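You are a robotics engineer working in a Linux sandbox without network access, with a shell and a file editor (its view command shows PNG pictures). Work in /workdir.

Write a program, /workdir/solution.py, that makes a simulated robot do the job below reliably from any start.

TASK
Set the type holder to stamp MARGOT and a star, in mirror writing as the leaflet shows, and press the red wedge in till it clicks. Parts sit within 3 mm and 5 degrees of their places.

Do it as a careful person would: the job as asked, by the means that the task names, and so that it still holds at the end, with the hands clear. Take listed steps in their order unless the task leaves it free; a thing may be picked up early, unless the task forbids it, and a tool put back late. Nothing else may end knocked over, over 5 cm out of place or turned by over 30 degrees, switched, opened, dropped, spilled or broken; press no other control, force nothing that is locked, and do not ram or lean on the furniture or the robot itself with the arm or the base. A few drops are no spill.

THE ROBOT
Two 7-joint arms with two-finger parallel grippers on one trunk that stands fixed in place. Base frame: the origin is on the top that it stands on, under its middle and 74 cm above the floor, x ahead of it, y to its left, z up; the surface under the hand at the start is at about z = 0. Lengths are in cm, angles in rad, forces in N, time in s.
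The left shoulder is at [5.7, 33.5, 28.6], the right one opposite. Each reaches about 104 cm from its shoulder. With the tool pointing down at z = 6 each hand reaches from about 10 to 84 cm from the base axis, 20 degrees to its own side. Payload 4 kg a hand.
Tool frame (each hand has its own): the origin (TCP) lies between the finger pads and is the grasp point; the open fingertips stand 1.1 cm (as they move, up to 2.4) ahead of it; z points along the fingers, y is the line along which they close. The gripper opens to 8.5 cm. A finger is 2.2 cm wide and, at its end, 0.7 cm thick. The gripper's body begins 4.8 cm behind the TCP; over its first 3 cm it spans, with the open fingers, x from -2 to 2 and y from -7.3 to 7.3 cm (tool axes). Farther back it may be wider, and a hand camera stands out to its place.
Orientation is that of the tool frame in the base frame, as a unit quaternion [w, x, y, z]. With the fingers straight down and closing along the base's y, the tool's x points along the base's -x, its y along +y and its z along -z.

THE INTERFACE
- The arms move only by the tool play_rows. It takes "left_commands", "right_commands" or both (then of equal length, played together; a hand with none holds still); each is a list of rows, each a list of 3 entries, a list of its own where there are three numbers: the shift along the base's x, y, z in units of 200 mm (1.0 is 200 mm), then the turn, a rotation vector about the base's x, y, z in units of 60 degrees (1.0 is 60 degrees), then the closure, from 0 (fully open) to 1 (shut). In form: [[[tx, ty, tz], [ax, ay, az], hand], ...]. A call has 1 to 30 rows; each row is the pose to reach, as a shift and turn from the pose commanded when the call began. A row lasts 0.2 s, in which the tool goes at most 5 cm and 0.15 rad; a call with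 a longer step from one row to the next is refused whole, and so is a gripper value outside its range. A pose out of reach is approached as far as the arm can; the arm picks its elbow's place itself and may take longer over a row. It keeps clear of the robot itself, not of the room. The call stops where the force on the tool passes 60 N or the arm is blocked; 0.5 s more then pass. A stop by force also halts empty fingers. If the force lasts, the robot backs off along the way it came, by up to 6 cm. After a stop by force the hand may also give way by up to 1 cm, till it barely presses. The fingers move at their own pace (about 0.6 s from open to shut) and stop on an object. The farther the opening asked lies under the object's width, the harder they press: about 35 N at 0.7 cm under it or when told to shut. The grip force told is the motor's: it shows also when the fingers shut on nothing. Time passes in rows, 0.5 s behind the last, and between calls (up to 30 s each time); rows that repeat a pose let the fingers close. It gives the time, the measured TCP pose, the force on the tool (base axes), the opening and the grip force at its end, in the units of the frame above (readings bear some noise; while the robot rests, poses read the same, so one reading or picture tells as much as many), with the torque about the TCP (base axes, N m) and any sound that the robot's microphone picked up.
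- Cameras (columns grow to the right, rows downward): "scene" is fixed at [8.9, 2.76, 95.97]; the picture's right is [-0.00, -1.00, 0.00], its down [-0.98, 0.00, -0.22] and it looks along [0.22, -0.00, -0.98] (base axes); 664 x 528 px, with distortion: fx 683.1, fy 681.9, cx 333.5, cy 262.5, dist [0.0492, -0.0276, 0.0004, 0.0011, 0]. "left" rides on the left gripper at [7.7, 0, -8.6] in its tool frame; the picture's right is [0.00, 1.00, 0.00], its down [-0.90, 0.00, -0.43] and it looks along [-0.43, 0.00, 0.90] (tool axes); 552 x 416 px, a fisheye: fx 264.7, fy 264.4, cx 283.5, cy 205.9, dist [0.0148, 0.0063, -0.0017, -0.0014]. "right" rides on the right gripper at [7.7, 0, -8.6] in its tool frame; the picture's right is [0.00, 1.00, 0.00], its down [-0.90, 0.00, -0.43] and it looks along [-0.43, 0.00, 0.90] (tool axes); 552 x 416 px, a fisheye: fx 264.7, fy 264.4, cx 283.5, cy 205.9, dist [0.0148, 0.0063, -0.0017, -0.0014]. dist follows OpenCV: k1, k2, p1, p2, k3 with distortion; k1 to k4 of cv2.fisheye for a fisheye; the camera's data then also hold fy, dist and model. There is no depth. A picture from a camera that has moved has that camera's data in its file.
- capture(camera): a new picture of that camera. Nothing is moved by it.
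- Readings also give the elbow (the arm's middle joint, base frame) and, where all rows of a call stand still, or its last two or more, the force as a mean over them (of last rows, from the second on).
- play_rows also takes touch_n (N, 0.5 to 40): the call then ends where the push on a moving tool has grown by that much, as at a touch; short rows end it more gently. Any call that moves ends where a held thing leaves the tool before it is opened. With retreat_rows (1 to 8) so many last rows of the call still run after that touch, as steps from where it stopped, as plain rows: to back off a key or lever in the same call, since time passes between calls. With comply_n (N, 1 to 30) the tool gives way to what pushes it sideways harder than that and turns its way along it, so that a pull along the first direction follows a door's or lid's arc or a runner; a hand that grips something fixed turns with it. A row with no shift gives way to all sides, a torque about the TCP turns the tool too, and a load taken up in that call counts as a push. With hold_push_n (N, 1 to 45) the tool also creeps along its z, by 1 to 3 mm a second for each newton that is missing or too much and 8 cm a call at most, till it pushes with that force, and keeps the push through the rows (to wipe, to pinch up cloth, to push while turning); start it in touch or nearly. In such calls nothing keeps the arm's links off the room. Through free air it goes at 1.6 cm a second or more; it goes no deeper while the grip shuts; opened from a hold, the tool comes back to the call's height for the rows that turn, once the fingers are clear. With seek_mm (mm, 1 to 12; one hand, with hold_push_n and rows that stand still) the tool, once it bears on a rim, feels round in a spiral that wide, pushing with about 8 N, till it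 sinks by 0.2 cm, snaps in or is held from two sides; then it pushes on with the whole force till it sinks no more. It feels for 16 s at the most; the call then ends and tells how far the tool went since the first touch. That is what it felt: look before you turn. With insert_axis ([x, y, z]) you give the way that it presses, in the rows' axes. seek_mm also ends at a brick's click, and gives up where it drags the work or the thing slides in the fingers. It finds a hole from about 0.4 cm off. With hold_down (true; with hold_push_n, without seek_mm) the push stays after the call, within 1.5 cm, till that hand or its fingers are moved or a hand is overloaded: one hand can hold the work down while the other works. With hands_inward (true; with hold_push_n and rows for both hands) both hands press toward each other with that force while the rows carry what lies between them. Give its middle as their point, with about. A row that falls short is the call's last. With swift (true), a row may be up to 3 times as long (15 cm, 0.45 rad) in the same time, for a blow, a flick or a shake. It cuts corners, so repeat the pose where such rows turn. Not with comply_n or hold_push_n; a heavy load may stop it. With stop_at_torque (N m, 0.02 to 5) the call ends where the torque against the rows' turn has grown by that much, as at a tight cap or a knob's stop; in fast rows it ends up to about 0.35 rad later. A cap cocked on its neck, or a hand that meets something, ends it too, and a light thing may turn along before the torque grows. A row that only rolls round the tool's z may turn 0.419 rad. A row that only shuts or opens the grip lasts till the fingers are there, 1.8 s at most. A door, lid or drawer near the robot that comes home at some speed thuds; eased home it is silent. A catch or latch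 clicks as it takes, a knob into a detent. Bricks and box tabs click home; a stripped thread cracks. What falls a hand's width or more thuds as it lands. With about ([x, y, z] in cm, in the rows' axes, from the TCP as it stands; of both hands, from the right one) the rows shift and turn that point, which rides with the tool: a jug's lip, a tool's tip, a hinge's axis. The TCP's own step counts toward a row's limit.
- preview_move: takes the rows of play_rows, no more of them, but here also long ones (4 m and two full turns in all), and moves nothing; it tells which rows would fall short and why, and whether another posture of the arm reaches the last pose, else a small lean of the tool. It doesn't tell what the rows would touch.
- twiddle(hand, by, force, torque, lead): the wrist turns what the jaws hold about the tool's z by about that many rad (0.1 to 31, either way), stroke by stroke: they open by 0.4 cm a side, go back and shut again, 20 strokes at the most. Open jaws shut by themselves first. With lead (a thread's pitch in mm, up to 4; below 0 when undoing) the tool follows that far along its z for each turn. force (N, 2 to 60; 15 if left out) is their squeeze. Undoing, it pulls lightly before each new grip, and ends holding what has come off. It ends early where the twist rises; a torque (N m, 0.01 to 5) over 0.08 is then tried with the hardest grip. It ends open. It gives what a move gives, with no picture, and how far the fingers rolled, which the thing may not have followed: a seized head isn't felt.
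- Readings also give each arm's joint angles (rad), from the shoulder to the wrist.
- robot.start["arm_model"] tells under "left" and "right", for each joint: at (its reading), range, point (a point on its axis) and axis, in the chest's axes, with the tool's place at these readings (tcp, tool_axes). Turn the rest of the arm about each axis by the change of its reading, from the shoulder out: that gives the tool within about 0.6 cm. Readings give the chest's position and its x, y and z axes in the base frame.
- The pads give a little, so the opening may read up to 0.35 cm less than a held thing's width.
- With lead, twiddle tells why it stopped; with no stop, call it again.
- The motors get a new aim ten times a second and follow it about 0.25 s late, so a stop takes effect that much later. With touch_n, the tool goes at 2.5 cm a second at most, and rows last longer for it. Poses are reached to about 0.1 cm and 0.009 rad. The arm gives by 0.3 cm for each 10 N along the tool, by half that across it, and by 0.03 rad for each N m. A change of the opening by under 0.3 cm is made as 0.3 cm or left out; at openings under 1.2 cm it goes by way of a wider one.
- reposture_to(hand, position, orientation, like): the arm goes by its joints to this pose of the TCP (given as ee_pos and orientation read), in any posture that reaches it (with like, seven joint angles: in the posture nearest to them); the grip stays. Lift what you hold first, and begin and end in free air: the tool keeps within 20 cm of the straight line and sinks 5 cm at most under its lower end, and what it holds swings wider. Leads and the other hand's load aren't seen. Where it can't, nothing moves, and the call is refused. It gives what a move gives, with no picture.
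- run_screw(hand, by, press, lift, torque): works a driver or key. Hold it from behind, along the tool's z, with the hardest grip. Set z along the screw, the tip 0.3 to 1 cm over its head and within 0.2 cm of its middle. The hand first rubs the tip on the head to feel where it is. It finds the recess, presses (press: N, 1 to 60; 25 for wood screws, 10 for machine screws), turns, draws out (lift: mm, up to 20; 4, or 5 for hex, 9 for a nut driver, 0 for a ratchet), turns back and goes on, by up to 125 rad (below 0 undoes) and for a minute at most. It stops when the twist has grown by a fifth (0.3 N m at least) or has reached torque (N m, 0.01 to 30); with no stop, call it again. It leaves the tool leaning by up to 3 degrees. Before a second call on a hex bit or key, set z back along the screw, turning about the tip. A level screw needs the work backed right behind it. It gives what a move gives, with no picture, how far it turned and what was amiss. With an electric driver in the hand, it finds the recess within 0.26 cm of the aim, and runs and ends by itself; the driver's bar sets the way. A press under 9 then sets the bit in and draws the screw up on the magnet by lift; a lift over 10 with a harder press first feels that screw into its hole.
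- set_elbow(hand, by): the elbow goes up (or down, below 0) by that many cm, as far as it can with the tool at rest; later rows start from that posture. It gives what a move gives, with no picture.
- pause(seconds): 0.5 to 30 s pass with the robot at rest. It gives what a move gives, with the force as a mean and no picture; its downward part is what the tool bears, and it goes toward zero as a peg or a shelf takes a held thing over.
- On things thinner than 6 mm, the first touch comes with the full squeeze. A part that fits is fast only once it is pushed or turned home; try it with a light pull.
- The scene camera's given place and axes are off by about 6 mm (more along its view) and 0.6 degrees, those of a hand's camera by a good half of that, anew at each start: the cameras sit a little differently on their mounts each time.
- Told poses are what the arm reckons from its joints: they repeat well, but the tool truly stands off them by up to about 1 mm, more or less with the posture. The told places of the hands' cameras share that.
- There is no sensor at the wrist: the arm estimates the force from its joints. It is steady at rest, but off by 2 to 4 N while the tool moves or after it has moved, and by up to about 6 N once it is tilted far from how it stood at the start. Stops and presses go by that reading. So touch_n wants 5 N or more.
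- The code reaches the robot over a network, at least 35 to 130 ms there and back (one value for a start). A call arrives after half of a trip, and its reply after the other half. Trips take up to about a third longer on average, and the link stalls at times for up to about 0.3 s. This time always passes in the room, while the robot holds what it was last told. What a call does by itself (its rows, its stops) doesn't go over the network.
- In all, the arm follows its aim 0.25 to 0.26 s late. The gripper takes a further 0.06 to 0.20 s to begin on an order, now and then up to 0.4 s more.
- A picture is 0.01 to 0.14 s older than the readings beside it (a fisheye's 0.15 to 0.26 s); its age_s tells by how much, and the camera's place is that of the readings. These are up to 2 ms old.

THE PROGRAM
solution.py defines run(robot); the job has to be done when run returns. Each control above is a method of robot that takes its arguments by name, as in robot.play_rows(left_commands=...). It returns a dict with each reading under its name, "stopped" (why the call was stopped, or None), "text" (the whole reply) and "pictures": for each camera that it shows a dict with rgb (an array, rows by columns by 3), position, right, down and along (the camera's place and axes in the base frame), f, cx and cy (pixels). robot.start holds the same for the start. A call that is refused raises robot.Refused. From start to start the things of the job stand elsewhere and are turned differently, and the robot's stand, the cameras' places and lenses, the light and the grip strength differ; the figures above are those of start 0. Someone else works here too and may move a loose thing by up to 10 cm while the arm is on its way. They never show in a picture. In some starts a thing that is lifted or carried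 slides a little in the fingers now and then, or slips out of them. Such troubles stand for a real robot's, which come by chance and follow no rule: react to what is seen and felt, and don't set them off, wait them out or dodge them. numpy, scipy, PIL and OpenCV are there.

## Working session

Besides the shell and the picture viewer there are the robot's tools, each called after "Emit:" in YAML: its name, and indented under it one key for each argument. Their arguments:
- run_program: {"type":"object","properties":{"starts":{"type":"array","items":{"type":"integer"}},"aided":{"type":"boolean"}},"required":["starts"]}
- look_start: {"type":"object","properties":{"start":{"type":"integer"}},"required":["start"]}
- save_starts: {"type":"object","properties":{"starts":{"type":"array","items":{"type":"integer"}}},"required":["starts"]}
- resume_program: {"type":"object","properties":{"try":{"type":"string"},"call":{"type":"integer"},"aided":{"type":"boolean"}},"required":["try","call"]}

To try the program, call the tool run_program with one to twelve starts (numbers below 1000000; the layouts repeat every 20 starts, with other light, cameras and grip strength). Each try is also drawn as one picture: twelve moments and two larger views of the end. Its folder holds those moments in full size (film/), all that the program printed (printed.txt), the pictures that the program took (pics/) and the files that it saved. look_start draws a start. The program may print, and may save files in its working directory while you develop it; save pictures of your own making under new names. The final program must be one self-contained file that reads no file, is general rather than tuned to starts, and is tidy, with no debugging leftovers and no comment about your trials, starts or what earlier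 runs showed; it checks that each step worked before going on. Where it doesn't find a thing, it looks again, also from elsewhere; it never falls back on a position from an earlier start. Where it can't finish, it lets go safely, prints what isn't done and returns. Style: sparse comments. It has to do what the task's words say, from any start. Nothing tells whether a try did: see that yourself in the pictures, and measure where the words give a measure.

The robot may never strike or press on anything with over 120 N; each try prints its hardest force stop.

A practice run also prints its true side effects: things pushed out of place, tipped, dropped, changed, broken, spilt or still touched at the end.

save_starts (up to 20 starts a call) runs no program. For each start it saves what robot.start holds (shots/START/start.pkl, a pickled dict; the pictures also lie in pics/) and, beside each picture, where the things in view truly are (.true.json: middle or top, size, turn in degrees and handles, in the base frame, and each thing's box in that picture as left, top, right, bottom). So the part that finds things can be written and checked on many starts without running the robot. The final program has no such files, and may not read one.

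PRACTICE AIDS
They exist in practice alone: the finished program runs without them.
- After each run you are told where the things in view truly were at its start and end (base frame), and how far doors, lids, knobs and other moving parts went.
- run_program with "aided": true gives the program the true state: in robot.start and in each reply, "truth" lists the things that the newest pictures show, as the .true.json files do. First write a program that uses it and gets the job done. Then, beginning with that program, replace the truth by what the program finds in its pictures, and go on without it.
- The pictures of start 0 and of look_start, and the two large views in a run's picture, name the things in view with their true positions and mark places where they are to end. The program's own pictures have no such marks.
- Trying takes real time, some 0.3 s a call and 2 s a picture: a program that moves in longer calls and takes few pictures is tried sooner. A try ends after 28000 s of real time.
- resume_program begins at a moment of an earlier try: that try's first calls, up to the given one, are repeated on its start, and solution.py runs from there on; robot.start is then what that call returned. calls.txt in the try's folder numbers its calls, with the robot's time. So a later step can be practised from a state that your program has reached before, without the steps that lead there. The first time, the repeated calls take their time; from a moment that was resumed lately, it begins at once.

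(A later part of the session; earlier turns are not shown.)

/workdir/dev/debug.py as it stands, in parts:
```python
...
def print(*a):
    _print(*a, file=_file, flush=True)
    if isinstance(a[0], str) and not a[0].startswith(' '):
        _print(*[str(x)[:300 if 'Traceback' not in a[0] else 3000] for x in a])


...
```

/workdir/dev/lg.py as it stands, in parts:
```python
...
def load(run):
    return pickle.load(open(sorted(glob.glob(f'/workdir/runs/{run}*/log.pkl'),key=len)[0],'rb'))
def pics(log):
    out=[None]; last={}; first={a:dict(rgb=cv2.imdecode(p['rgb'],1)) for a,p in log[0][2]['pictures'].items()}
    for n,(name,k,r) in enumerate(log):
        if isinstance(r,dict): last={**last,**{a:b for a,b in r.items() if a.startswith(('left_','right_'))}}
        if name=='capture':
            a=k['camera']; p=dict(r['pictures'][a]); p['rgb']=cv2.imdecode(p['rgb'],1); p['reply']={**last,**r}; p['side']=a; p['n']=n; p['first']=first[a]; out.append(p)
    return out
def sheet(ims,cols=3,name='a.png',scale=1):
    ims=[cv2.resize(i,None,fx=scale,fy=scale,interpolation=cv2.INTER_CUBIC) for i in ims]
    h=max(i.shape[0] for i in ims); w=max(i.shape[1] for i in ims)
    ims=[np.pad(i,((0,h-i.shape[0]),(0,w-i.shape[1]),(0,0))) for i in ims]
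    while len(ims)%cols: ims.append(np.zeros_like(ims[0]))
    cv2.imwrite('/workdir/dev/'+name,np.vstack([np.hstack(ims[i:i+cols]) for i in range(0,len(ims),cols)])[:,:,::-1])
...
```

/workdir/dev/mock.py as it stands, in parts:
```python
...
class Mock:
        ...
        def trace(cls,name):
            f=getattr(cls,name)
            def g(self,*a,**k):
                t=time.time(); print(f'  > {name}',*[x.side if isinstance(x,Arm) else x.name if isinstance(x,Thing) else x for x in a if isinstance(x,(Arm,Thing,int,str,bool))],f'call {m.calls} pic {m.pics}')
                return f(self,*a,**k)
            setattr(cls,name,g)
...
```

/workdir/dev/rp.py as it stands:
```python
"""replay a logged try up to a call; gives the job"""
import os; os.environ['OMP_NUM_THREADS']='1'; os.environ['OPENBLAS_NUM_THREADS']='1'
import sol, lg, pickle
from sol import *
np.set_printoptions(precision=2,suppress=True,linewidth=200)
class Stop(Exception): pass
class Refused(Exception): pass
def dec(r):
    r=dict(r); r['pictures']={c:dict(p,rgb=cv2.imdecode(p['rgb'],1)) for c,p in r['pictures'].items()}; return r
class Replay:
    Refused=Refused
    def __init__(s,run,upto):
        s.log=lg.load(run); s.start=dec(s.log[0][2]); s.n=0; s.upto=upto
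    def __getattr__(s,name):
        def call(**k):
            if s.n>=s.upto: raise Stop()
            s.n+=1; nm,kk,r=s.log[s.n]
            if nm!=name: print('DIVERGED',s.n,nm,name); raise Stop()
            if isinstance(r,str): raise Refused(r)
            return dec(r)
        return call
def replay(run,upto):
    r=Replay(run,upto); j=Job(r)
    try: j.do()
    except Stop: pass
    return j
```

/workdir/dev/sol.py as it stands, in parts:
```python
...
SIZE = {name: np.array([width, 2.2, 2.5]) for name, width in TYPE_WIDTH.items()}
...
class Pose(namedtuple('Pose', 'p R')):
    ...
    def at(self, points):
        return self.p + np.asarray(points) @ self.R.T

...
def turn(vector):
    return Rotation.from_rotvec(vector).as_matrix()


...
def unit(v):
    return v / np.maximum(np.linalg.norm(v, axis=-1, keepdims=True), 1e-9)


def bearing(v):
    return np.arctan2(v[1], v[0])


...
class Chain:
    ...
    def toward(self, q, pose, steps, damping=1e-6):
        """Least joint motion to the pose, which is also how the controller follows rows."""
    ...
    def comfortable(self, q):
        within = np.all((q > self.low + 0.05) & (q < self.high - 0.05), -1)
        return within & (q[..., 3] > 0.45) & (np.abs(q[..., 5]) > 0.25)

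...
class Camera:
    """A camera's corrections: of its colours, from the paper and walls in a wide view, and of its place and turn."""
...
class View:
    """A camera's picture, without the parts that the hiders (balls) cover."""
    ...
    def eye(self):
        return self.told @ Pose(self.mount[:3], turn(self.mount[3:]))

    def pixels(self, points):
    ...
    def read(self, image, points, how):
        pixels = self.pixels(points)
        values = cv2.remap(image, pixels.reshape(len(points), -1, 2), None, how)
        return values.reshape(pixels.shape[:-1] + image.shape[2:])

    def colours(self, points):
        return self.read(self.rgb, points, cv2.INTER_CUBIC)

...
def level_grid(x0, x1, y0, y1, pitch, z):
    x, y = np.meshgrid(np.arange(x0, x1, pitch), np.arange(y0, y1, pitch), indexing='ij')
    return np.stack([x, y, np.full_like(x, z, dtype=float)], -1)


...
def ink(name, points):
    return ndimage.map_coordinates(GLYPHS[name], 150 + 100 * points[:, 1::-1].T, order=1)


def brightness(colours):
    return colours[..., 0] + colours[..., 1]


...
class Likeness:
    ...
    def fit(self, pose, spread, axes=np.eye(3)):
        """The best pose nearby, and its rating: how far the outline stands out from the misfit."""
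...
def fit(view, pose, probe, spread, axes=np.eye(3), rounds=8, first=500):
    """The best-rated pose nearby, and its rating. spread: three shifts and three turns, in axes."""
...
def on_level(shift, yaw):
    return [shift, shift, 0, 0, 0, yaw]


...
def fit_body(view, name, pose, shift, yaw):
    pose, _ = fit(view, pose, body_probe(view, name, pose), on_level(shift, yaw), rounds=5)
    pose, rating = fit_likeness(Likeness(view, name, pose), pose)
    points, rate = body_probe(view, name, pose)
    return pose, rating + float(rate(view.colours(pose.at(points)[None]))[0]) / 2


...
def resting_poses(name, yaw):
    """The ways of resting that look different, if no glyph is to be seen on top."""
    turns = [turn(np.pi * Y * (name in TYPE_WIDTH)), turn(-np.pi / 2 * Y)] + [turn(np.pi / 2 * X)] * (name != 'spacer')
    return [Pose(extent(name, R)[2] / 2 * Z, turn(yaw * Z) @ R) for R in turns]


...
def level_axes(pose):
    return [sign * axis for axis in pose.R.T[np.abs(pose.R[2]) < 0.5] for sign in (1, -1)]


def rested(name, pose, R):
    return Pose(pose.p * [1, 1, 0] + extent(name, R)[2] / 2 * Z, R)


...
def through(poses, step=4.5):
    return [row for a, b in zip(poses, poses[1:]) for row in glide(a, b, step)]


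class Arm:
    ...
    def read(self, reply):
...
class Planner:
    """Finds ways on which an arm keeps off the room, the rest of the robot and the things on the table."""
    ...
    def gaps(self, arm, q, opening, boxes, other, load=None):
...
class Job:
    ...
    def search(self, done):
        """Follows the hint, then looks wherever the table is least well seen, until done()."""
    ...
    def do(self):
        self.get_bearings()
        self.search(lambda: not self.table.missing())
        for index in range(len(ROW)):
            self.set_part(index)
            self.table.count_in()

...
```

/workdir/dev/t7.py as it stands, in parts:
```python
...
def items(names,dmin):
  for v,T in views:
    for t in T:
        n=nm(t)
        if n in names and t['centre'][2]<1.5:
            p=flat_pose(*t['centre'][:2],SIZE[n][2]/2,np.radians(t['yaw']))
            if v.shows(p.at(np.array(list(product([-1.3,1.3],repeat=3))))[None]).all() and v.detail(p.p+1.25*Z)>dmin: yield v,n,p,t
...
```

View /workdir/dev/a.png

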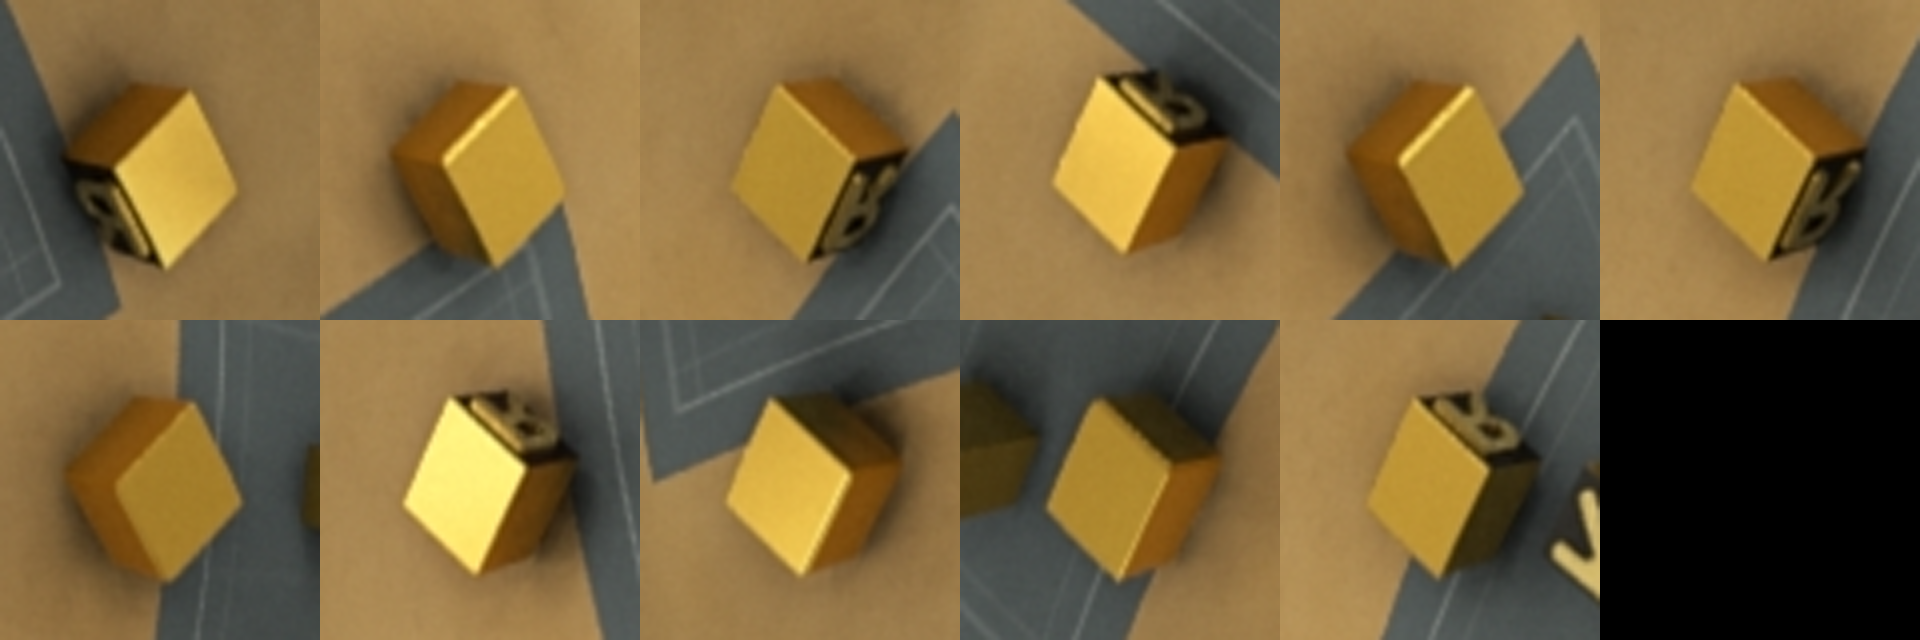

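```bash
cd /workdir/dev; cat > t47.py <<'EOF'
from rp import *
import glob,re
def V(p): return View(p,Camera(p['first']),np.zeros((0,4)))
cases=[]
for f in sorted(glob.glob('/workdir/runs/0[12]*/trace.txt')):
    T=open(f).read().split('\n'); B=None
    for i,l in enumerate(T):
        m=re.search(r'\[(\d+)-(\d+)\] p(\d+) find_face (\w+) \[([^\]]*)\]',l)
        if not m: continue
        ins=[x for x in T[max(i-8,0):i] if ' inspect ' in x]
        if not ins: continue
        yaw=float(re.search(r'\]/(-?\d+)',ins[-1])[1])
        B=B or lg.pics(lg.load(f.split('/')[-2])); p=np.array(list(map(float,m[5].split()))); name=m[4]
        P=min(resting_poses(name,0),key=lambda q:abs(q.p[2]-p[2])); 
        R=turn((np.radians(yaw)-(bearing(P.R[:,0]) if abs(P.R[2,0])<.5 else 0))*Z)@P.R
        if abs(P.R[2,0])>.5:
            v=V(B[int(re.search(r' p(\d+) ',ins[-1])[1])]); R=max((fit_body(v,name,Pose(p,turn(a*Z)@P.R),.1,.1) for a in np.radians(np.arange(0,180,12))),key=lambda f:f[1])[0].R
        for k,b in enumerate(B):
            if b and int(m[1])<b['n']<=int(m[2]): cases.append((f.split('/')[-2],k,name,Pose(p,R),{a:c for a,c in b.items() if a!='reply'}))
pickle.dump(cases,open('/tmp/sides.pkl','wb')); print(len(cases))
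EOF
python3 t47.py; cat > t48.py <<'EOF'
from rp import *
def V(p): return View(p,Camera(p['first']),np.zeros((0,4)))
def probe(name,how,z,margin):
    half=SIZE[name]/2
    face=level_grid(margin-half[0],half[0]-margin+.02,margin-1.1,1.12-margin,0.098,half[2]-z).reshape(-1,3)
    pattern=ink(name,face); pattern=unit(pattern-pattern.mean())
    def rate(c):
        v=how(c); return unit(v-v.mean(1,keepdims=True))@pattern
    return face,rate
var={'old':(brightness,0,.12),'blue':(lambda c:c[...,2],0,.12),'blue2':(lambda c:c[...,2]-.15*c[...,0],0.02,.15),'log':(lambda c:np.log(np.maximum(c[...,2],0)+10),0.03,.2)}
ims=[]
for run,k,name,P,b in pickle.load(open('/tmp/sides.pkl','rb')):
    v=V(b); res={}
    for way in level_axes(P):
        if unit(v.eye.p - P.p) @ way > 0.25:
            best={n:[] for n in var}
            for roll in np.arange(4)*np.pi/2:
                guess = rested(name, P, turn(bearing(way) * Z) @ turn(np.pi / 2 * Y) @ turn(roll * Z))
                guess, body = fit_body(v, name, guess, 0.15, 0.04)
                for n,a in var.items(): best[n].append(fit(v, guess, probe(name,*a), on_level(0.08, 0.03), rounds=4)[1])
            res[round(np.degrees(bearing(way)))]=' '.join(f'{max(x):.2f}' for x in best.values())
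    print(len(ims),run[-3:],k,name,res)
    x,y=v.pixels(P.p[None])[0].astype(int); im=cv2.resize(np.pad(b['rgb'],((30,30),(30,30),(0,0)))[y:y+60,x:x+60],None,fx=3,fy=3,interpolation=cv2.INTER_CUBIC); cv2.putText(im,str(len(ims)),(2,14),0,.5,(255,255,255)); ims.append(im)
lg.sheet(ims,10)
EOF
python3 t48.py
```

```text
100
0 136 16 T {-134: '0.26 0.30 0.36 0.44', -44: '0.32 0.31 0.39 0.44'}
1 136 17 T {-134: '0.39 0.31 0.35 0.42', 136: '0.82 0.83 0.87 0.85'}
2 136 21 T {-134: '0.25 0.29 0.36 0.42', -44: '0.24 0.38 0.26 0.41'}
3 136 22 T {-134: '0.32 0.31 0.35 0.42', 136: '0.81 0.83 0.86 0.85'}
4 136 26 T {-134: '0.40 0.39 0.36 0.42', -44: '0.31 0.32 0.36 0.43'}
5 136 27 T {-134: '0.36 0.31 0.35 0.42', 136: '0.82 0.84 0.87 0.86'}
6 136 31 T {-134: '0.45 0.33 0.36 0.43', -44: '0.31 0.30 0.37 0.44'}
7 136 32 T {-134: '0.38 0.30 0.35 0.41', 136: '0.82 0.83 0.87 0.86'}
8 136 36 T {-134: '0.26 0.30 0.35 0.43', -44: '0.31 0.31 0.35 0.42'}
9 136 37 T {-134: '0.28 0.32 0.39 0.42', 136: '0.82 0.83 0.86 0.86'}
10 136 41 T {-134: '0.39 0.26 0.36 0.42', -44: '0.28 0.29 0.37 0.44'}
11 136 42 T {-134: '0.40 0.32 0.35 0.41', 136: '0.83 0.85 0.89 0.87'}
12 136 46 T {-134: '0.29 0.27 0.35 0.42', -44: '0.30 0.38 0.35 0.42'}
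13 136 47 T {-134: '0.41 0.29 0.35 0.42', 136: '0.82 0.84 0.88 0.86'}
14 136 51 T {-135: '0.28 0.29 0.36 0.42', -45: '0.30 0.35 0.38 0.41'}
15 136 52 T {45: '0.32 0.42 0.47 0.52', -45: '0.35 0.29 0.41 0.47'}
16 136 53 T {-135: '0.39 0.31 0.36 0.42', 135: '0.83 0.85 0.88 0.87'}
17 136 57 T {-133: '0.40 0.31 0.36 0.42', -43: '0.31 0.32 0.36 0.43'}
18 136 58 T {-133: '0.31 0.30 0.35 0.42', 137: '0.81 0.82 0.85 0.84'}
19 136 62 T {-134: '0.28 0.30 0.36 0.44', -44: '0.28 0.27 0.39 0.41'}
20 136 63 T {-134: '0.31 0.27 0.36 0.42', 136: '0.83 0.85 0.88 0.87'}
21 136 67 T {-134: '0.26 0.30 0.37 0.43', -44: '0.23 0.25 0.39 0.39'}
22 136 68 T {-134: '0.38 0.31 0.35 0.41', 136: '0.81 0.84 0.87 0.86'}
23 136 72 T {-134: '0.25 0.29 0.35 0.41', -44: '0.30 0.38 0.35 0.39'}
24 136 73 T {-134: '0.35 0.30 0.37 0.44', 136: '0.82 0.83 0.86 0.85'}
25 136 77 T {-134: '0.38 0.31 0.37 0.44', -44: '0.24 0.14 0.34 0.39'}
26 136 78 T {-134: '0.39 0.31 0.35 0.43', 136: '0.82 0.85 0.88 0.86'}
27 136 82 T {-134: '0.43 0.29 0.36 0.43', -44: '0.29 0.35 0.38 0.43'}
28 136 83 T {-134: '0.26 0.31 0.35 0.41', 136: '0.81 0.83 0.86 0.85'}
29 136 87 T {-134: '0.19 0.39 0.35 0.41', -44: '0.31 0.35 0.35 0.42'}
30 136 88 T {-134: '0.39 0.28 0.36 0.40', 136: '0.81 0.83 0.86 0.85'}
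31 136 92 T {-134: '0.29 0.32 0.36 0.41', -44: '0.31 0.28 0.36 0.44'}
32 136 93 T {-134: '0.38 0.31 0.36 0.43', 136: '0.82 0.84 0.87 0.86'}
33 136 97 T {-134: '0.40 0.30 0.37 0.43', -44: '0.25 0.40 0.37 0.42'}
34 136 98 T {-134: '0.37 0.31 0.36 0.42', 136: '0.83 0.85 0.89 0.87'}
35 136 102 T {-134: '0.29 0.28 0.35 0.42', -44: '0.24 0.37 0.36 0.40'}
36 136 103 T {-134: '0.27 0.33 0.38 0.44', 136: '0.82 0.84 0.87 0.86'}
37 136 107 T {-134: '0.27 0.32 0.35 0.41', -44: '0.31 0.30 0.37 0.47'}
38 136 108 T {-134: '0.33 0.29 0.35 0.42', 136: '0.82 0.83 0.86 0.86'}
39 140 14 T {-6: '0.37 0.42 0.41 0.51', 84: '0.91 0.78 0.80 0.86'}
40 160 18 star {88: '0.35 0.23 0.12 0.28', 178: '0.91 0.72 0.67 0.79'}
41 161 14 T {130: '0.30 0.29 0.40 0.50', -140: '0.38 0.31 0.40 0.59'}
42 161 15 T {-50: '0.35 0.26 0.34 0.48', -140: '0.81 0.62 0.62 0.78'}
43 161 18 T {177: '0.41 0.37 0.40 0.52', -93: '0.43 0.47 0.59 0.50'}
44 161 19 T {-3: '0.36 0.26 0.37 0.51', 87: '0.57 0.64 0.68 0.60'}
45 161 20 T {-3: '0.38 0.35 0.39 0.45', -93: '0.71 0.64 0.66 0.71'}
46 162 44 M {90: '0.27 0.14 0.25 0.32', 180: '0.22 0.16 0.25 0.39'}
47 162 45 M {-90: '0.78 0.61 0.71 0.83', 0: '0.32 0.31 0.37 0.44'}
48 165 23 R {-132: '0.23 0.26 0.35 0.42', -42: '0.15 0.24 0.31 0.38'}
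49 165 24 R {48: '0.43 0.20 0.31 0.40', 138: '0.92 0.79 0.83 0.88'}
50 172 28 A {128: '0.31 0.29 0.26 0.44', -142: '0.23 0.16 0.28 0.21'}
51 172 29 A {-52: '0.22 0.05 0.03 0.23', 38: '0.70 0.68 0.74 0.80'}
52 174 11 star {-147: '0.36 0.03 0.05 0.27', -57: '0.88 0.71 0.69 0.80'}
53 174 32 star {-147: '0.29 0.28 0.39 0.33', -57: '0.83 0.62 0.61 0.76'}
54 174 38 star {79: '0.30 -0.05 0.15 0.19', 169: '0.18 0.29 -0.13 -0.03'}
55 174 39 star {-101: '0.32 0.09 0.15 0.37', -11: '0.81 0.68 0.69 0.76'}
56 174 48 T {77: '0.42 0.50 0.47 0.48', 167: '0.81 0.58 0.59 0.72'}
57 174 78 A {68: '0.30 0.24 0.34 0.34', 158: '0.27 0.31 0.24 0.30'}
58 174 79 A {-112: '0.32 0.39 0.43 0.39', -22: '0.75 0.63 0.65 0.77'}
59 184 14 star {-6: '0.24 0.21 0.31 0.39', 84: '0.43 0.24 0.34 0.43'}
60 184 15 star {-6: '0.25 0.29 0.30 0.33', -96: '0.31 0.24 0.30 0.32'}
61 184 16 star {174: '0.31 0.24 0.28 0.33', 84: '0.47 0.06 0.12 0.11'}
62 184 19 star {-98: '0.86 0.78 0.73 0.80', -8: '0.31 0.16 0.22 0.32'}
63 184 22 star {-142: '0.36 0.19 0.25 0.41', -52: '0.89 0.76 0.75 0.83'}
64 184 42 G {153: '0.26 0.08 0.42 0.38', -117: '0.45 0.17 0.12 0.16'}
65 184 43 G {-27: '0.37 0.40 0.22 0.39', 63: '0.80 0.55 0.57 0.70'}
66 184 46 G {-73: '0.38 0.36 0.25 0.33', 17: '0.69 0.47 0.51 0.67'}
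67 189 22 R {-87: '0.30 0.47 0.51 0.39', 3: '0.28 0.29 0.25 0.37'}
68 189 23 R {93: '0.27 0.49 0.48 0.34', 3: '0.16 0.26 0.32 0.36'}
69 189 24 R {-87: '0.41 0.36 0.45 0.33', -177: '0.90 0.67 0.72 0.85'}
70 189 28 R {-87: '0.42 0.35 0.26 0.32', 3: '0.29 0.26 0.46 0.30'}
71 189 29 R {-87: '0.45 0.19 0.25 0.35', -177: '0.75 0.76 0.85 0.87'}
72 189 33 R {-88: '0.30 0.27 0.38 0.49', 2: '0.33 0.26 0.36 0.40'}
73 189 34 R {92: '0.35 0.27 0.29 0.30', 2: '0.22 0.13 0.23 0.32'}
74 189 35 R {-88: '0.44 0.13 0.28 0.29', -178: '0.75 0.75 0.84 0.88'}
75 189 40 R {-167: '0.44 0.20 0.32 0.35', -77: '0.10 0.22 0.31 0.41'}
76 189 41 R {13: '0.43 0.27 0.32 0.36', 103: '0.76 0.76 0.77 0.78'}
77 189 44 R {-80: '0.40 0.32 0.27 0.36', 10: '0.38 0.45 0.49 0.63'}
78 189 45 R {-80: '0.28 0.22 0.27 0.41', -170: '0.22 0.36 0.44 0.45'}
79 189 46 R {100: '0.36 0.26 0.34 0.47', 10: '0.59 0.51 0.55 0.69'}
80 189 50 R {177: '0.44 0.28 0.40 0.45', -93: '0.01 0.12 0.40 0.47'}
81 189 51 R {-3: '0.39 0.26 0.41 0.39', 87: '0.70 0.68 0.64 0.75'}
82 189 54 R {-94: '0.42 0.12 0.28 0.30', -4: '0.45 0.50 0.51 0.68'}
83 189 55 R {-94: '0.37 0.19 0.29 0.49', 176: '0.18 0.26 0.37 0.41'}
84 189 56 R {86: '0.36 0.31 0.34 0.43', -4: '0.49 0.47 0.51 0.69'}
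85 189 59 R {130: '0.43 0.25 0.36 0.43', -140: '0.34 0.22 0.36 0.36'}
86 189 60 R {-50: '0.40 0.32 0.50 0.30', 40: '0.50 0.55 0.57 0.69'}
87 189 61 R {-50: '0.14 0.23 0.42 0.53', -140: '0.40 0.25 0.34 0.45'}
88 189 65 R {-49: '0.43 0.08 0.23 0.38', 41: '0.58 0.59 0.61 0.70'}
89 189 66 R {-49: '0.12 0.13 0.32 0.43', -139: '0.29 0.27 0.38 0.43'}
90 189 67 R {131: '0.37 0.33 0.40 0.42', 41: '0.71 0.70 0.72 0.72'}
91 190 34 M {-25: '0.33 0.25 0.31 0.39', 65: '0.32 0.16 0.25 0.37'}
92 190 35 M {155: '0.86 0.87 0.90 0.91', 65: '0.40 0.07 0.22 0.29'}
93 190 38 M {-27: '0.25 0.17 0.31 0.37', 63: '0.70 0.66 0.74 0.83'}
94 190 39 M {153: '0.38 0.18 0.22 0.31', 63: '0.76 0.75 0.77 0.81'}
95 191 24 O {36: '0.23 0.42 0.43 0.28', 126: '0.19 0.03 0.11 0.16'}
96 191 25 O {-144: '0.29 0.05 0.05 0.20', 126: '0.09 0.20 0.18 0.24'}
97 191 26 O {36: '0.35 0.25 0.20 0.36', -54: '0.61 0.63 0.74 0.80'}
98 191 29 O {81: '0.14 0.21 0.28 0.29', 171: '0.30 -0.01 0.06 0.10'}
99 191 30 O {81: '0.28 0.28 0.32 0.30', -9: '0.75 0.78 0.88 0.88'}
```

View /workdir/dev/a.png

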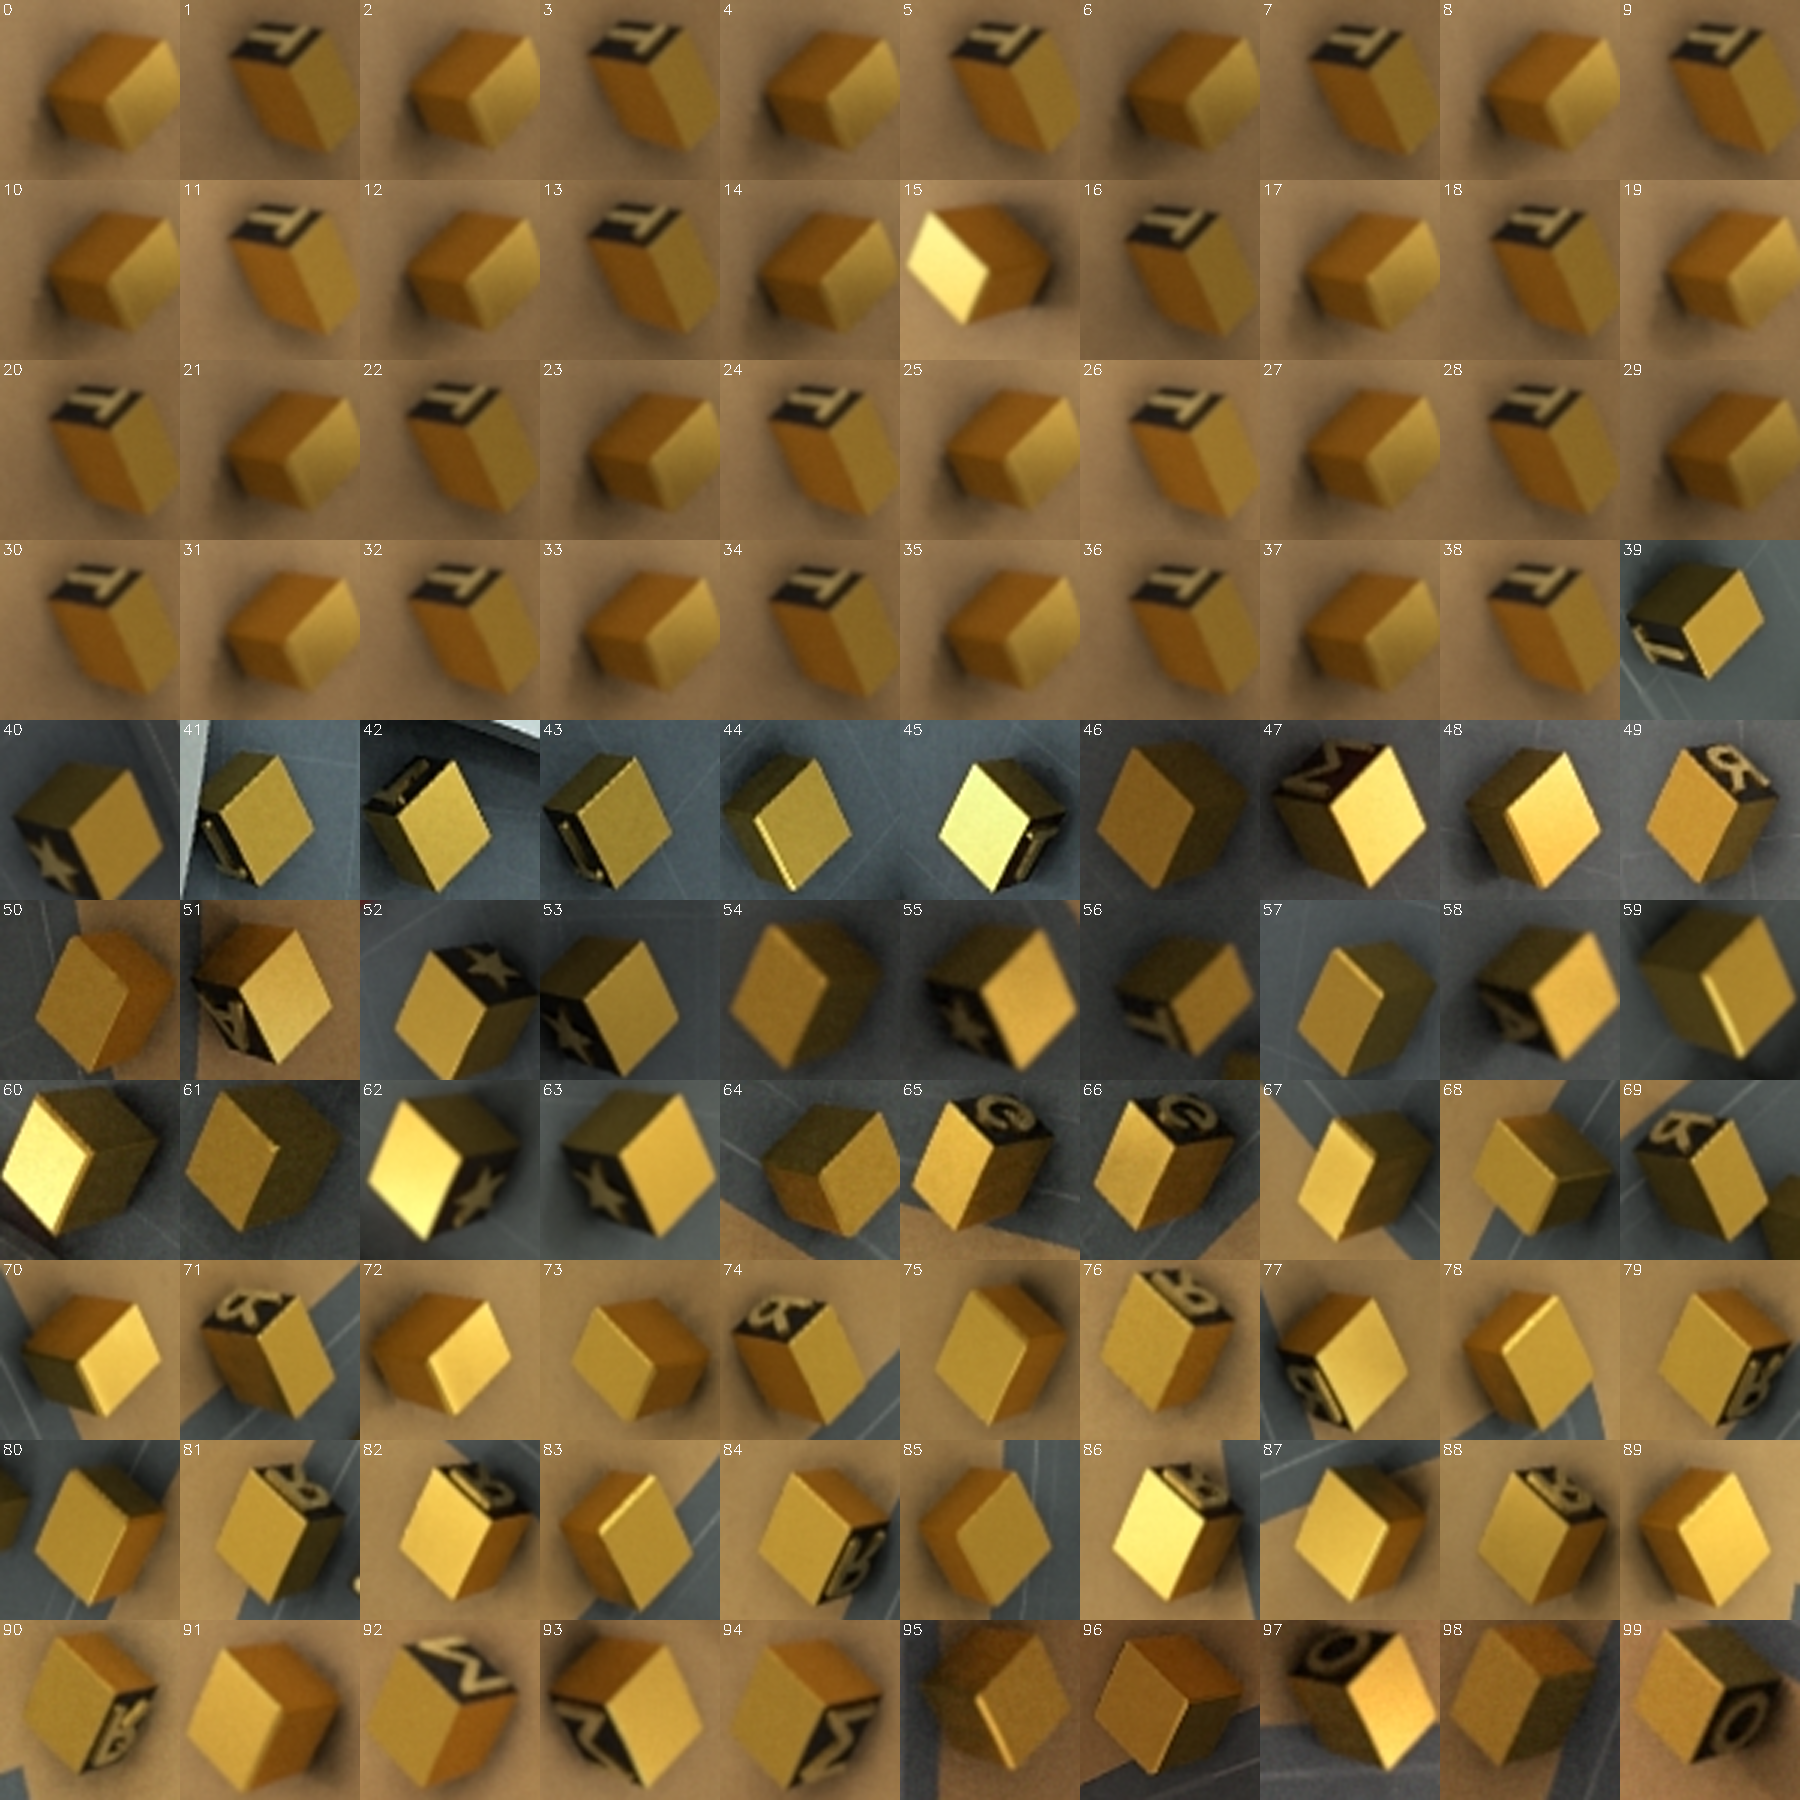

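```bash
cd /workdir/dev; cat > t49.py <<'EOF'
from rp import *
def V(p): return View(p,Camera(p['first']),np.zeros((0,4)))
def probe(name,how,z,margin):
    half=SIZE[name]/2
    face=level_grid(margin-half[0],half[0]-margin+.02,margin-1.1,1.12-margin,0.098,half[2]-z).reshape(-1,3)
    pattern=ink(name,face); pattern=unit(pattern-pattern.mean())
    def rate(c):
        v=how(c); return unit(v-v.mean(1,keepdims=True))@pattern
    return face,rate
lb=lambda c:np.log(np.maximum(brightness(c),0)+10)
def clipped(c):
    v=brightness(c); return np.minimum(v,np.percentile(v,80,axis=1,keepdims=True))
var={'a':(lb,0,.12),'b':(lb,0.03,.2),'c':(clipped,0,.12),'d':(clipped,0.03,.2)}
FACE={1:136,39:84,40:178,41:-140,42:-140,43:-93,45:-93,47:-90,49:138,51:38,52:-57,53:-57,55:-11,56:167,58:-22,62:-98,63:-52,65:63,66:17,69:-177,71:-177,74:-178,76:103,77:10,79:10,81:87,82:-4,84:-4,86:40,88:41,90:41,92:155,93:63,94:63,97:-54,99:-9}
rows=[]
for i,(run,k,name,P,b) in enumerate(pickle.load(open('/tmp/sides.pkl','rb'))):
    if 1<i<39 and i!=15: continue
    v=V(b)
    for way in level_axes(P):
        if unit(v.eye.p - P.p) @ way > 0.25:
            best={n:[] for n in var}; col=[]
            for roll in np.arange(4)*np.pi/2:
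                guess = rested(name, P, turn(bearing(way) * Z) @ turn(np.pi / 2 * Y) @ turn(roll * Z))
                guess, body = fit_body(v, name, guess, 0.15, 0.04)
                for n,a in var.items():
                    pr=probe(name,*a); best[n].append(fit(v, guess, pr, on_level(0.08, 0.03), rounds=4)[1])
                c=v.colours(guess.at(pr[0])[None])[0]; col.append((body,np.median(c[:,2]/np.maximum(c[:,0],1)),np.log(np.percentile(brightness(c),70)/np.percentile(brightness(c),15))))
            rows.append([i,abs(FACE.get(i,999)-np.degrees(bearing(way)))<3]+[max(x) for x in best.values()]+list(max(col)[1:]))
R=np.array(rows,float); f=R[:,1]>0
for j in range(2,R.shape[1]): print(j,'faces',np.sort(R[f,j])[:5],R[f,0][np.argsort(R[f,j])[:5]],'others',np.sort(R[~f,j])[-5:],R[~f,0][np.argsort(R[~f,j])[-5:]])
EOF
python3 t49.py
```

```text
2 faces [0.4  0.43 0.48 0.48 0.51] [43. 77. 41. 82. 84.] others [0.45 0.46 0.47 0.47 0.51] [75. 82. 61. 64. 44.]
3 faces [0.43 0.62 0.65 0.66 0.68] [43. 77. 41. 82. 90.] others [0.51 0.51 0.52 0.53 0.57] [43. 76. 77. 49. 44.]
4 faces [0.42 0.48 0.54 0.56 0.59] [43. 77. 84. 82. 88.] others [0.48 0.5  0.51 0.53 0.55] [87. 43. 48. 64. 44.]
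5 faces [0.45 0.66 0.71 0.72 0.75] [43. 77. 90. 82. 79.] others [0.53 0.53 0.53 0.54 0.58] [86. 15. 80. 49. 74.]
6 faces [0.27 0.31 0.33 0.39 0.4 ] [43. 97. 99. 90. 94.] others [0.38 0.38 0.39 0.41 0.69] [41.  0. 57. 44. 43.]
7 faces [0.51 0.58 0.62 0.64 0.67] [90. 86. 88. 81. 79.] others [0.34 0.38 0.38 0.42 0.68] [15. 86. 68. 51. 44.]
```

```bash
cd /workdir/runs; grep -n "choose O" -m1 -A45 022_start174/trace.txt | grep -v "reposture\|park" | cut -c1-170 | head -36; cd ../dev; cat > t50.py <<'EOF'
from rp import *
import sys
sv=Planner.serves
def serves(self,arm,q,visit,other,excuse=0.0):
    r=sv(self,arm,q,visit,other,excuse)
    if excuse==-0.08 and not r[0]:
        out=[]
        for row in through(visit.poses,1.5):
            q1,e=arm.chain.toward(q,row,3); G=self.gaps(arm,q1,visit.opening,visit.boxes,other)[0]
            out.append(f'{G.min():.2f}@{G.argmin()}{"" if arm.chain.comfortable(q1)[0] else "U"}{"J" if np.abs(q1-q).max()>.4 else ""}'); q=q1
        print('call',R.n,arm.side,visit.poses[2].p,' '.join(out),q[0])
    return r
Planner.serves=serves
R=Replay(sys.argv[1],int(sys.argv[2])); j=Job(R)
try: j.do()
except Stop: pass
EOF
(timeout 560 python3 t50.py 022_start185 125 > /tmp/o1 &  timeout 560 python3 t50.py 022_start174 330 > /tmp/o2; wait); cat /tmp/o1 /tmp/o2
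```

```text
116:  378s [201-201] p52 choose O@[  6.59 -12.97   1.25]/-94 r0.96 3 -> (left [  6.57 -13.22   3.72] [0.25 0.   2.47] None)  
119-  393s [206-207] p53 inspect left O@[  6.51 -12.99   1.25]/-92 r0.99 -> True  truth O d[ 0.11  0.01 -0.05] yaw -93.0 tilt 0 
120-O: there is no room for the grasp
121-  393s [207-207] p53 choose O@[  6.51 -12.99   1.25]/-92 r0.99 3 -> (left [  6.5  -13.24   3.72] [0.25 0.   2.47] None)  
123-  408s [210-211] p54 inspect left O@[  6.5  -13.02   1.25]/-93 r0.99 -> True  truth O d[ 0.1  -0.02 -0.05] yaw -93.0 tilt 0 
124-O: there is no room for the grasp
125-  408s [211-211] p54 choose O@[  6.5  -13.02   1.25]/-93 r0.99 3 -> (left [  6.5  -13.02   3.52] [0.   0.   2.27] .)  
127-  412s [213-214] p55 inspect left O@[  6.49 -12.99   1.25]/87 r0.99 -> True  truth O d[ 0.09  0.01 -0.05] yaw -93.0 tilt 0 
128-O: there is no room for the grasp
129-  412s [214-214] p55 choose O@[  6.49 -12.99   1.25]/87 r0.99 3 -> (left [  6.49 -12.99   3.52] [0.   0.   2.27] .)  
130-  423s [216-217] p56 inspect left O@[  6.53 -13.01   1.25]/-92 r0.99 -> True  truth O d[ 0.13 -0.01 -0.05] yaw -93.0 tilt 0 
131-O: there is no room for the grasp
132-  423s [217-217] p56 choose O@[  6.53 -13.01   1.25]/-92 r0.99 3 -> (left [  6.53 -13.01   3.52] [0.   0.   2.27] .)  
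133-  430s [218-219] p57 inspect left O@[  6.52 -13.01   1.25]/-92 r0.99 -> True  truth O d[ 0.12 -0.01 -0.05] yaw -93.0 tilt 0 
134-O: there is no room for the grasp
135-  430s [219-219] p57 choose O@[  6.52 -13.01   1.25]/-92 r0.99 3 -> (left [  6.52 -13.01   3.52] [0.   0.   2.27] .)  
137-  444s [222-223] p58 inspect left O@[  6.49 -12.99   1.25]/-93 r0.98 -> True  truth O d[ 0.09  0.01 -0.05] yaw -93.0 tilt 0 
138-O: there is no room for the grasp
139-  444s [223-223] p58 choose O@[  6.49 -12.99   1.25]/-93 r0.98 3 -> (left [  6.52 -12.38   3.44] [-0.61  0.    2.19] .)  
141-  456s [226-227] p59 inspect left O@[  6.49 -13.04   1.25]/87 r0.99 -> True  truth O d[ 0.09 -0.04 -0.05] yaw -93.0 tilt 0 
142-  462s [227-231] p59 grab left O@[  6.49 -13.04   1.25]/-93 r0.99 [  6.53 -12.42   3.44] -> None  
143-  469s [231-236] p59 put_down left . -> None  
144-  469s [236-236] p59 choose O@[  6.49 -12.99   1.25]/-139 r0.99 3 -> (left [  6.3  -13.16   3.72] [0.25 0.   2.47] None)  
146-  476s [239-240] p60 inspect left O@[  6.54 -12.96   1.25]/42 r0.99 -> True  truth O d[ 0.04  0.04 -0.05] yaw -139.0 tilt 0 
147-O: there is no room for the grasp
148-  476s [240-240] p60 choose O@[  6.54 -12.96   1.25]/42 r0.99 3 -> (left [  6.35 -13.13   3.72] [0.25 0.   2.47] None)  
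150-  490s [243-244] p61 inspect left O@[  6.58 -12.97   1.25]/-140 r0.99 -> True  truth O d[ 0.08  0.03 -0.05] yaw -139.0 tilt 0 
151-O: there is no room for the grasp
152-  490s [244-244] p61 choose O@[  6.58 -12.97   1.25]/-140 r0.99 3 -> (left [  6.58 -12.97   3.52] [0.   0.   2.27] .)  
154-  496s [247-248] p62 inspect left O@[  6.55 -12.99   1.25]/40 r0.99 -> True  truth O d[ 0.05  0.01 -0.05] yaw -139.0 tilt 0 
155-O: there is no room for the grasp
156-  496s [248-248] p62 choose O@[  6.55 -12.99   1.25]/40 r0.99 3 -> (left [  6.55 -12.99   3.52] [0.   0.   2.27] .)  
159-  508s [252-253] p63 inspect left O@[  6.59 -12.97   1.25]/-139 r0.99 -> True  truth O d[ 0.09  0.03 -0.05] yaw -139.0 tilt 0 
160-  514s [253-257] p63 grab left O@[  6.59 -12.97   1.25]/41 r0.99 [  6.59 -12.97   3.52] -> None  
161-  522s [257-262] p63 put_down left . -> None  
spacer: the part has slipped
spacer: the jaws found 1.40 cm instead of 2.20
call 104 right [ 30.8  -36.19   3.72] 3.90@3 3.77@3 3.92@3 2.72@27 1.35@27U 2.81@27 3.68@3 3.50@3 [-0.6   0.4  -0.59  2.43  0.55  0.43 -2.25]
star: there is no room for the grasp
call 107 right [ 30.82 -36.19   3.72] 3.58@3 3.47@3 3.63@3 2.72@25 1.35@25U 2.81@25 3.39@3 3.20@3 [-0.62  0.41 -0.61  2.42  0.57  0.44  0.84]
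star: there is no room for the grasp
call 110 right [ 30.78 -36.32   3.52] 3.59@3 3.51@3 3.70@3 2.52@27 1.14@27U 2.60@27 3.44@3 3.21@3 [-0.61  0.41 -0.6   2.43  0.57  0.43 -2.28]
star: there is no room for the grasp
star: the part has slipped
star: the fingers met something
T: a row fell short
call 207 left [  6.5  -13.24   3.72] 1.57@42 1.22@3 0.69@3 0.23@3 -0.29@3 0.26@3 0.74@3 1.31@3 [-1.33 -0.68 -2.67  1.76 -0.41  0.8   0.46]
O: there is no room for the grasp
call 211 left [  6.48 -13.27   3.72] -0.19@3 -0.83@3 -1.40@3 -1.99@3 -2.57@3 -1.95@3 -1.34@3 -0.73@3 [-1.24 -0.71 -2.53  1.75 -0.52  0.84 -2.57]
O: there is no room for the grasp
call 214 left [  6.49 -12.99   3.52] -0.55@3 -1.20@3 -1.78@3 -2.41@3 -3.01@3 -2.37@3 -1.72@3 -1.09@3 [-1.22 -0.72 -2.51  1.76 -0.55  0.84 -2.54]
O: there is no room for the grasp
call 217 left [  6.53 -13.01   3.52] 1.30@3 0.69@3 0.15@3 -0.33@3 -0.87@3 -0.30@3 0.20@3 0.79@3 [-1.3  -0.69 -2.63  1.76 -0.44  0.8   0.49]
O: there is no room for the grasp
call 219 left [  6.52 -13.01   3.52] 1.49@3 0.88@3 0.34@3 -0.13@3 -0.66@3 -0.10@3 0.39@3 0.97@3 [-1.31 -0.69 -2.65  1.76 -0.43  0.8   2.05]
O: there is no room for the grasp
call 223 left [  6.49 -12.99   3.52] 1.00@3 0.38@3 -0.17@3 -0.67@3 -1.22@3 -0.64@3 -0.12@3 0.48@3 [-1.29 -0.69 -2.61  1.76 -0.46  0.81 -1.05]
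O: there is no room for the grasp
call 240 left [  6.35 -13.13   3.72] 1.21@3 0.59@3 0.03@3 -0.45@3 -1.00@3 -0.42@3 0.09@3 0.69@3 [-1.3  -0.69 -2.63  1.76 -0.45  0.81  1.29]
O: there is no room for the grasp
call 244 left [  6.39 -13.13   3.72] 1.23@3 0.61@3 0.05@3 -0.43@3 -0.98@3 -0.39@3 0.11@3 0.71@3 [-1.3  -0.69 -2.63  1.76 -0.44  0.81 -1.82]
O: there is no room for the grasp
call 248 left [  6.55 -12.99   3.52] 0.80@3 0.18@3 -0.37@3 -0.88@3 -1.43@3 -0.85@3 -0.32@3 0.28@3 [-1.28 -0.7  -2.6   1.76 -0.47  0.81 -1.79]
O: there is no room for the grasp
```

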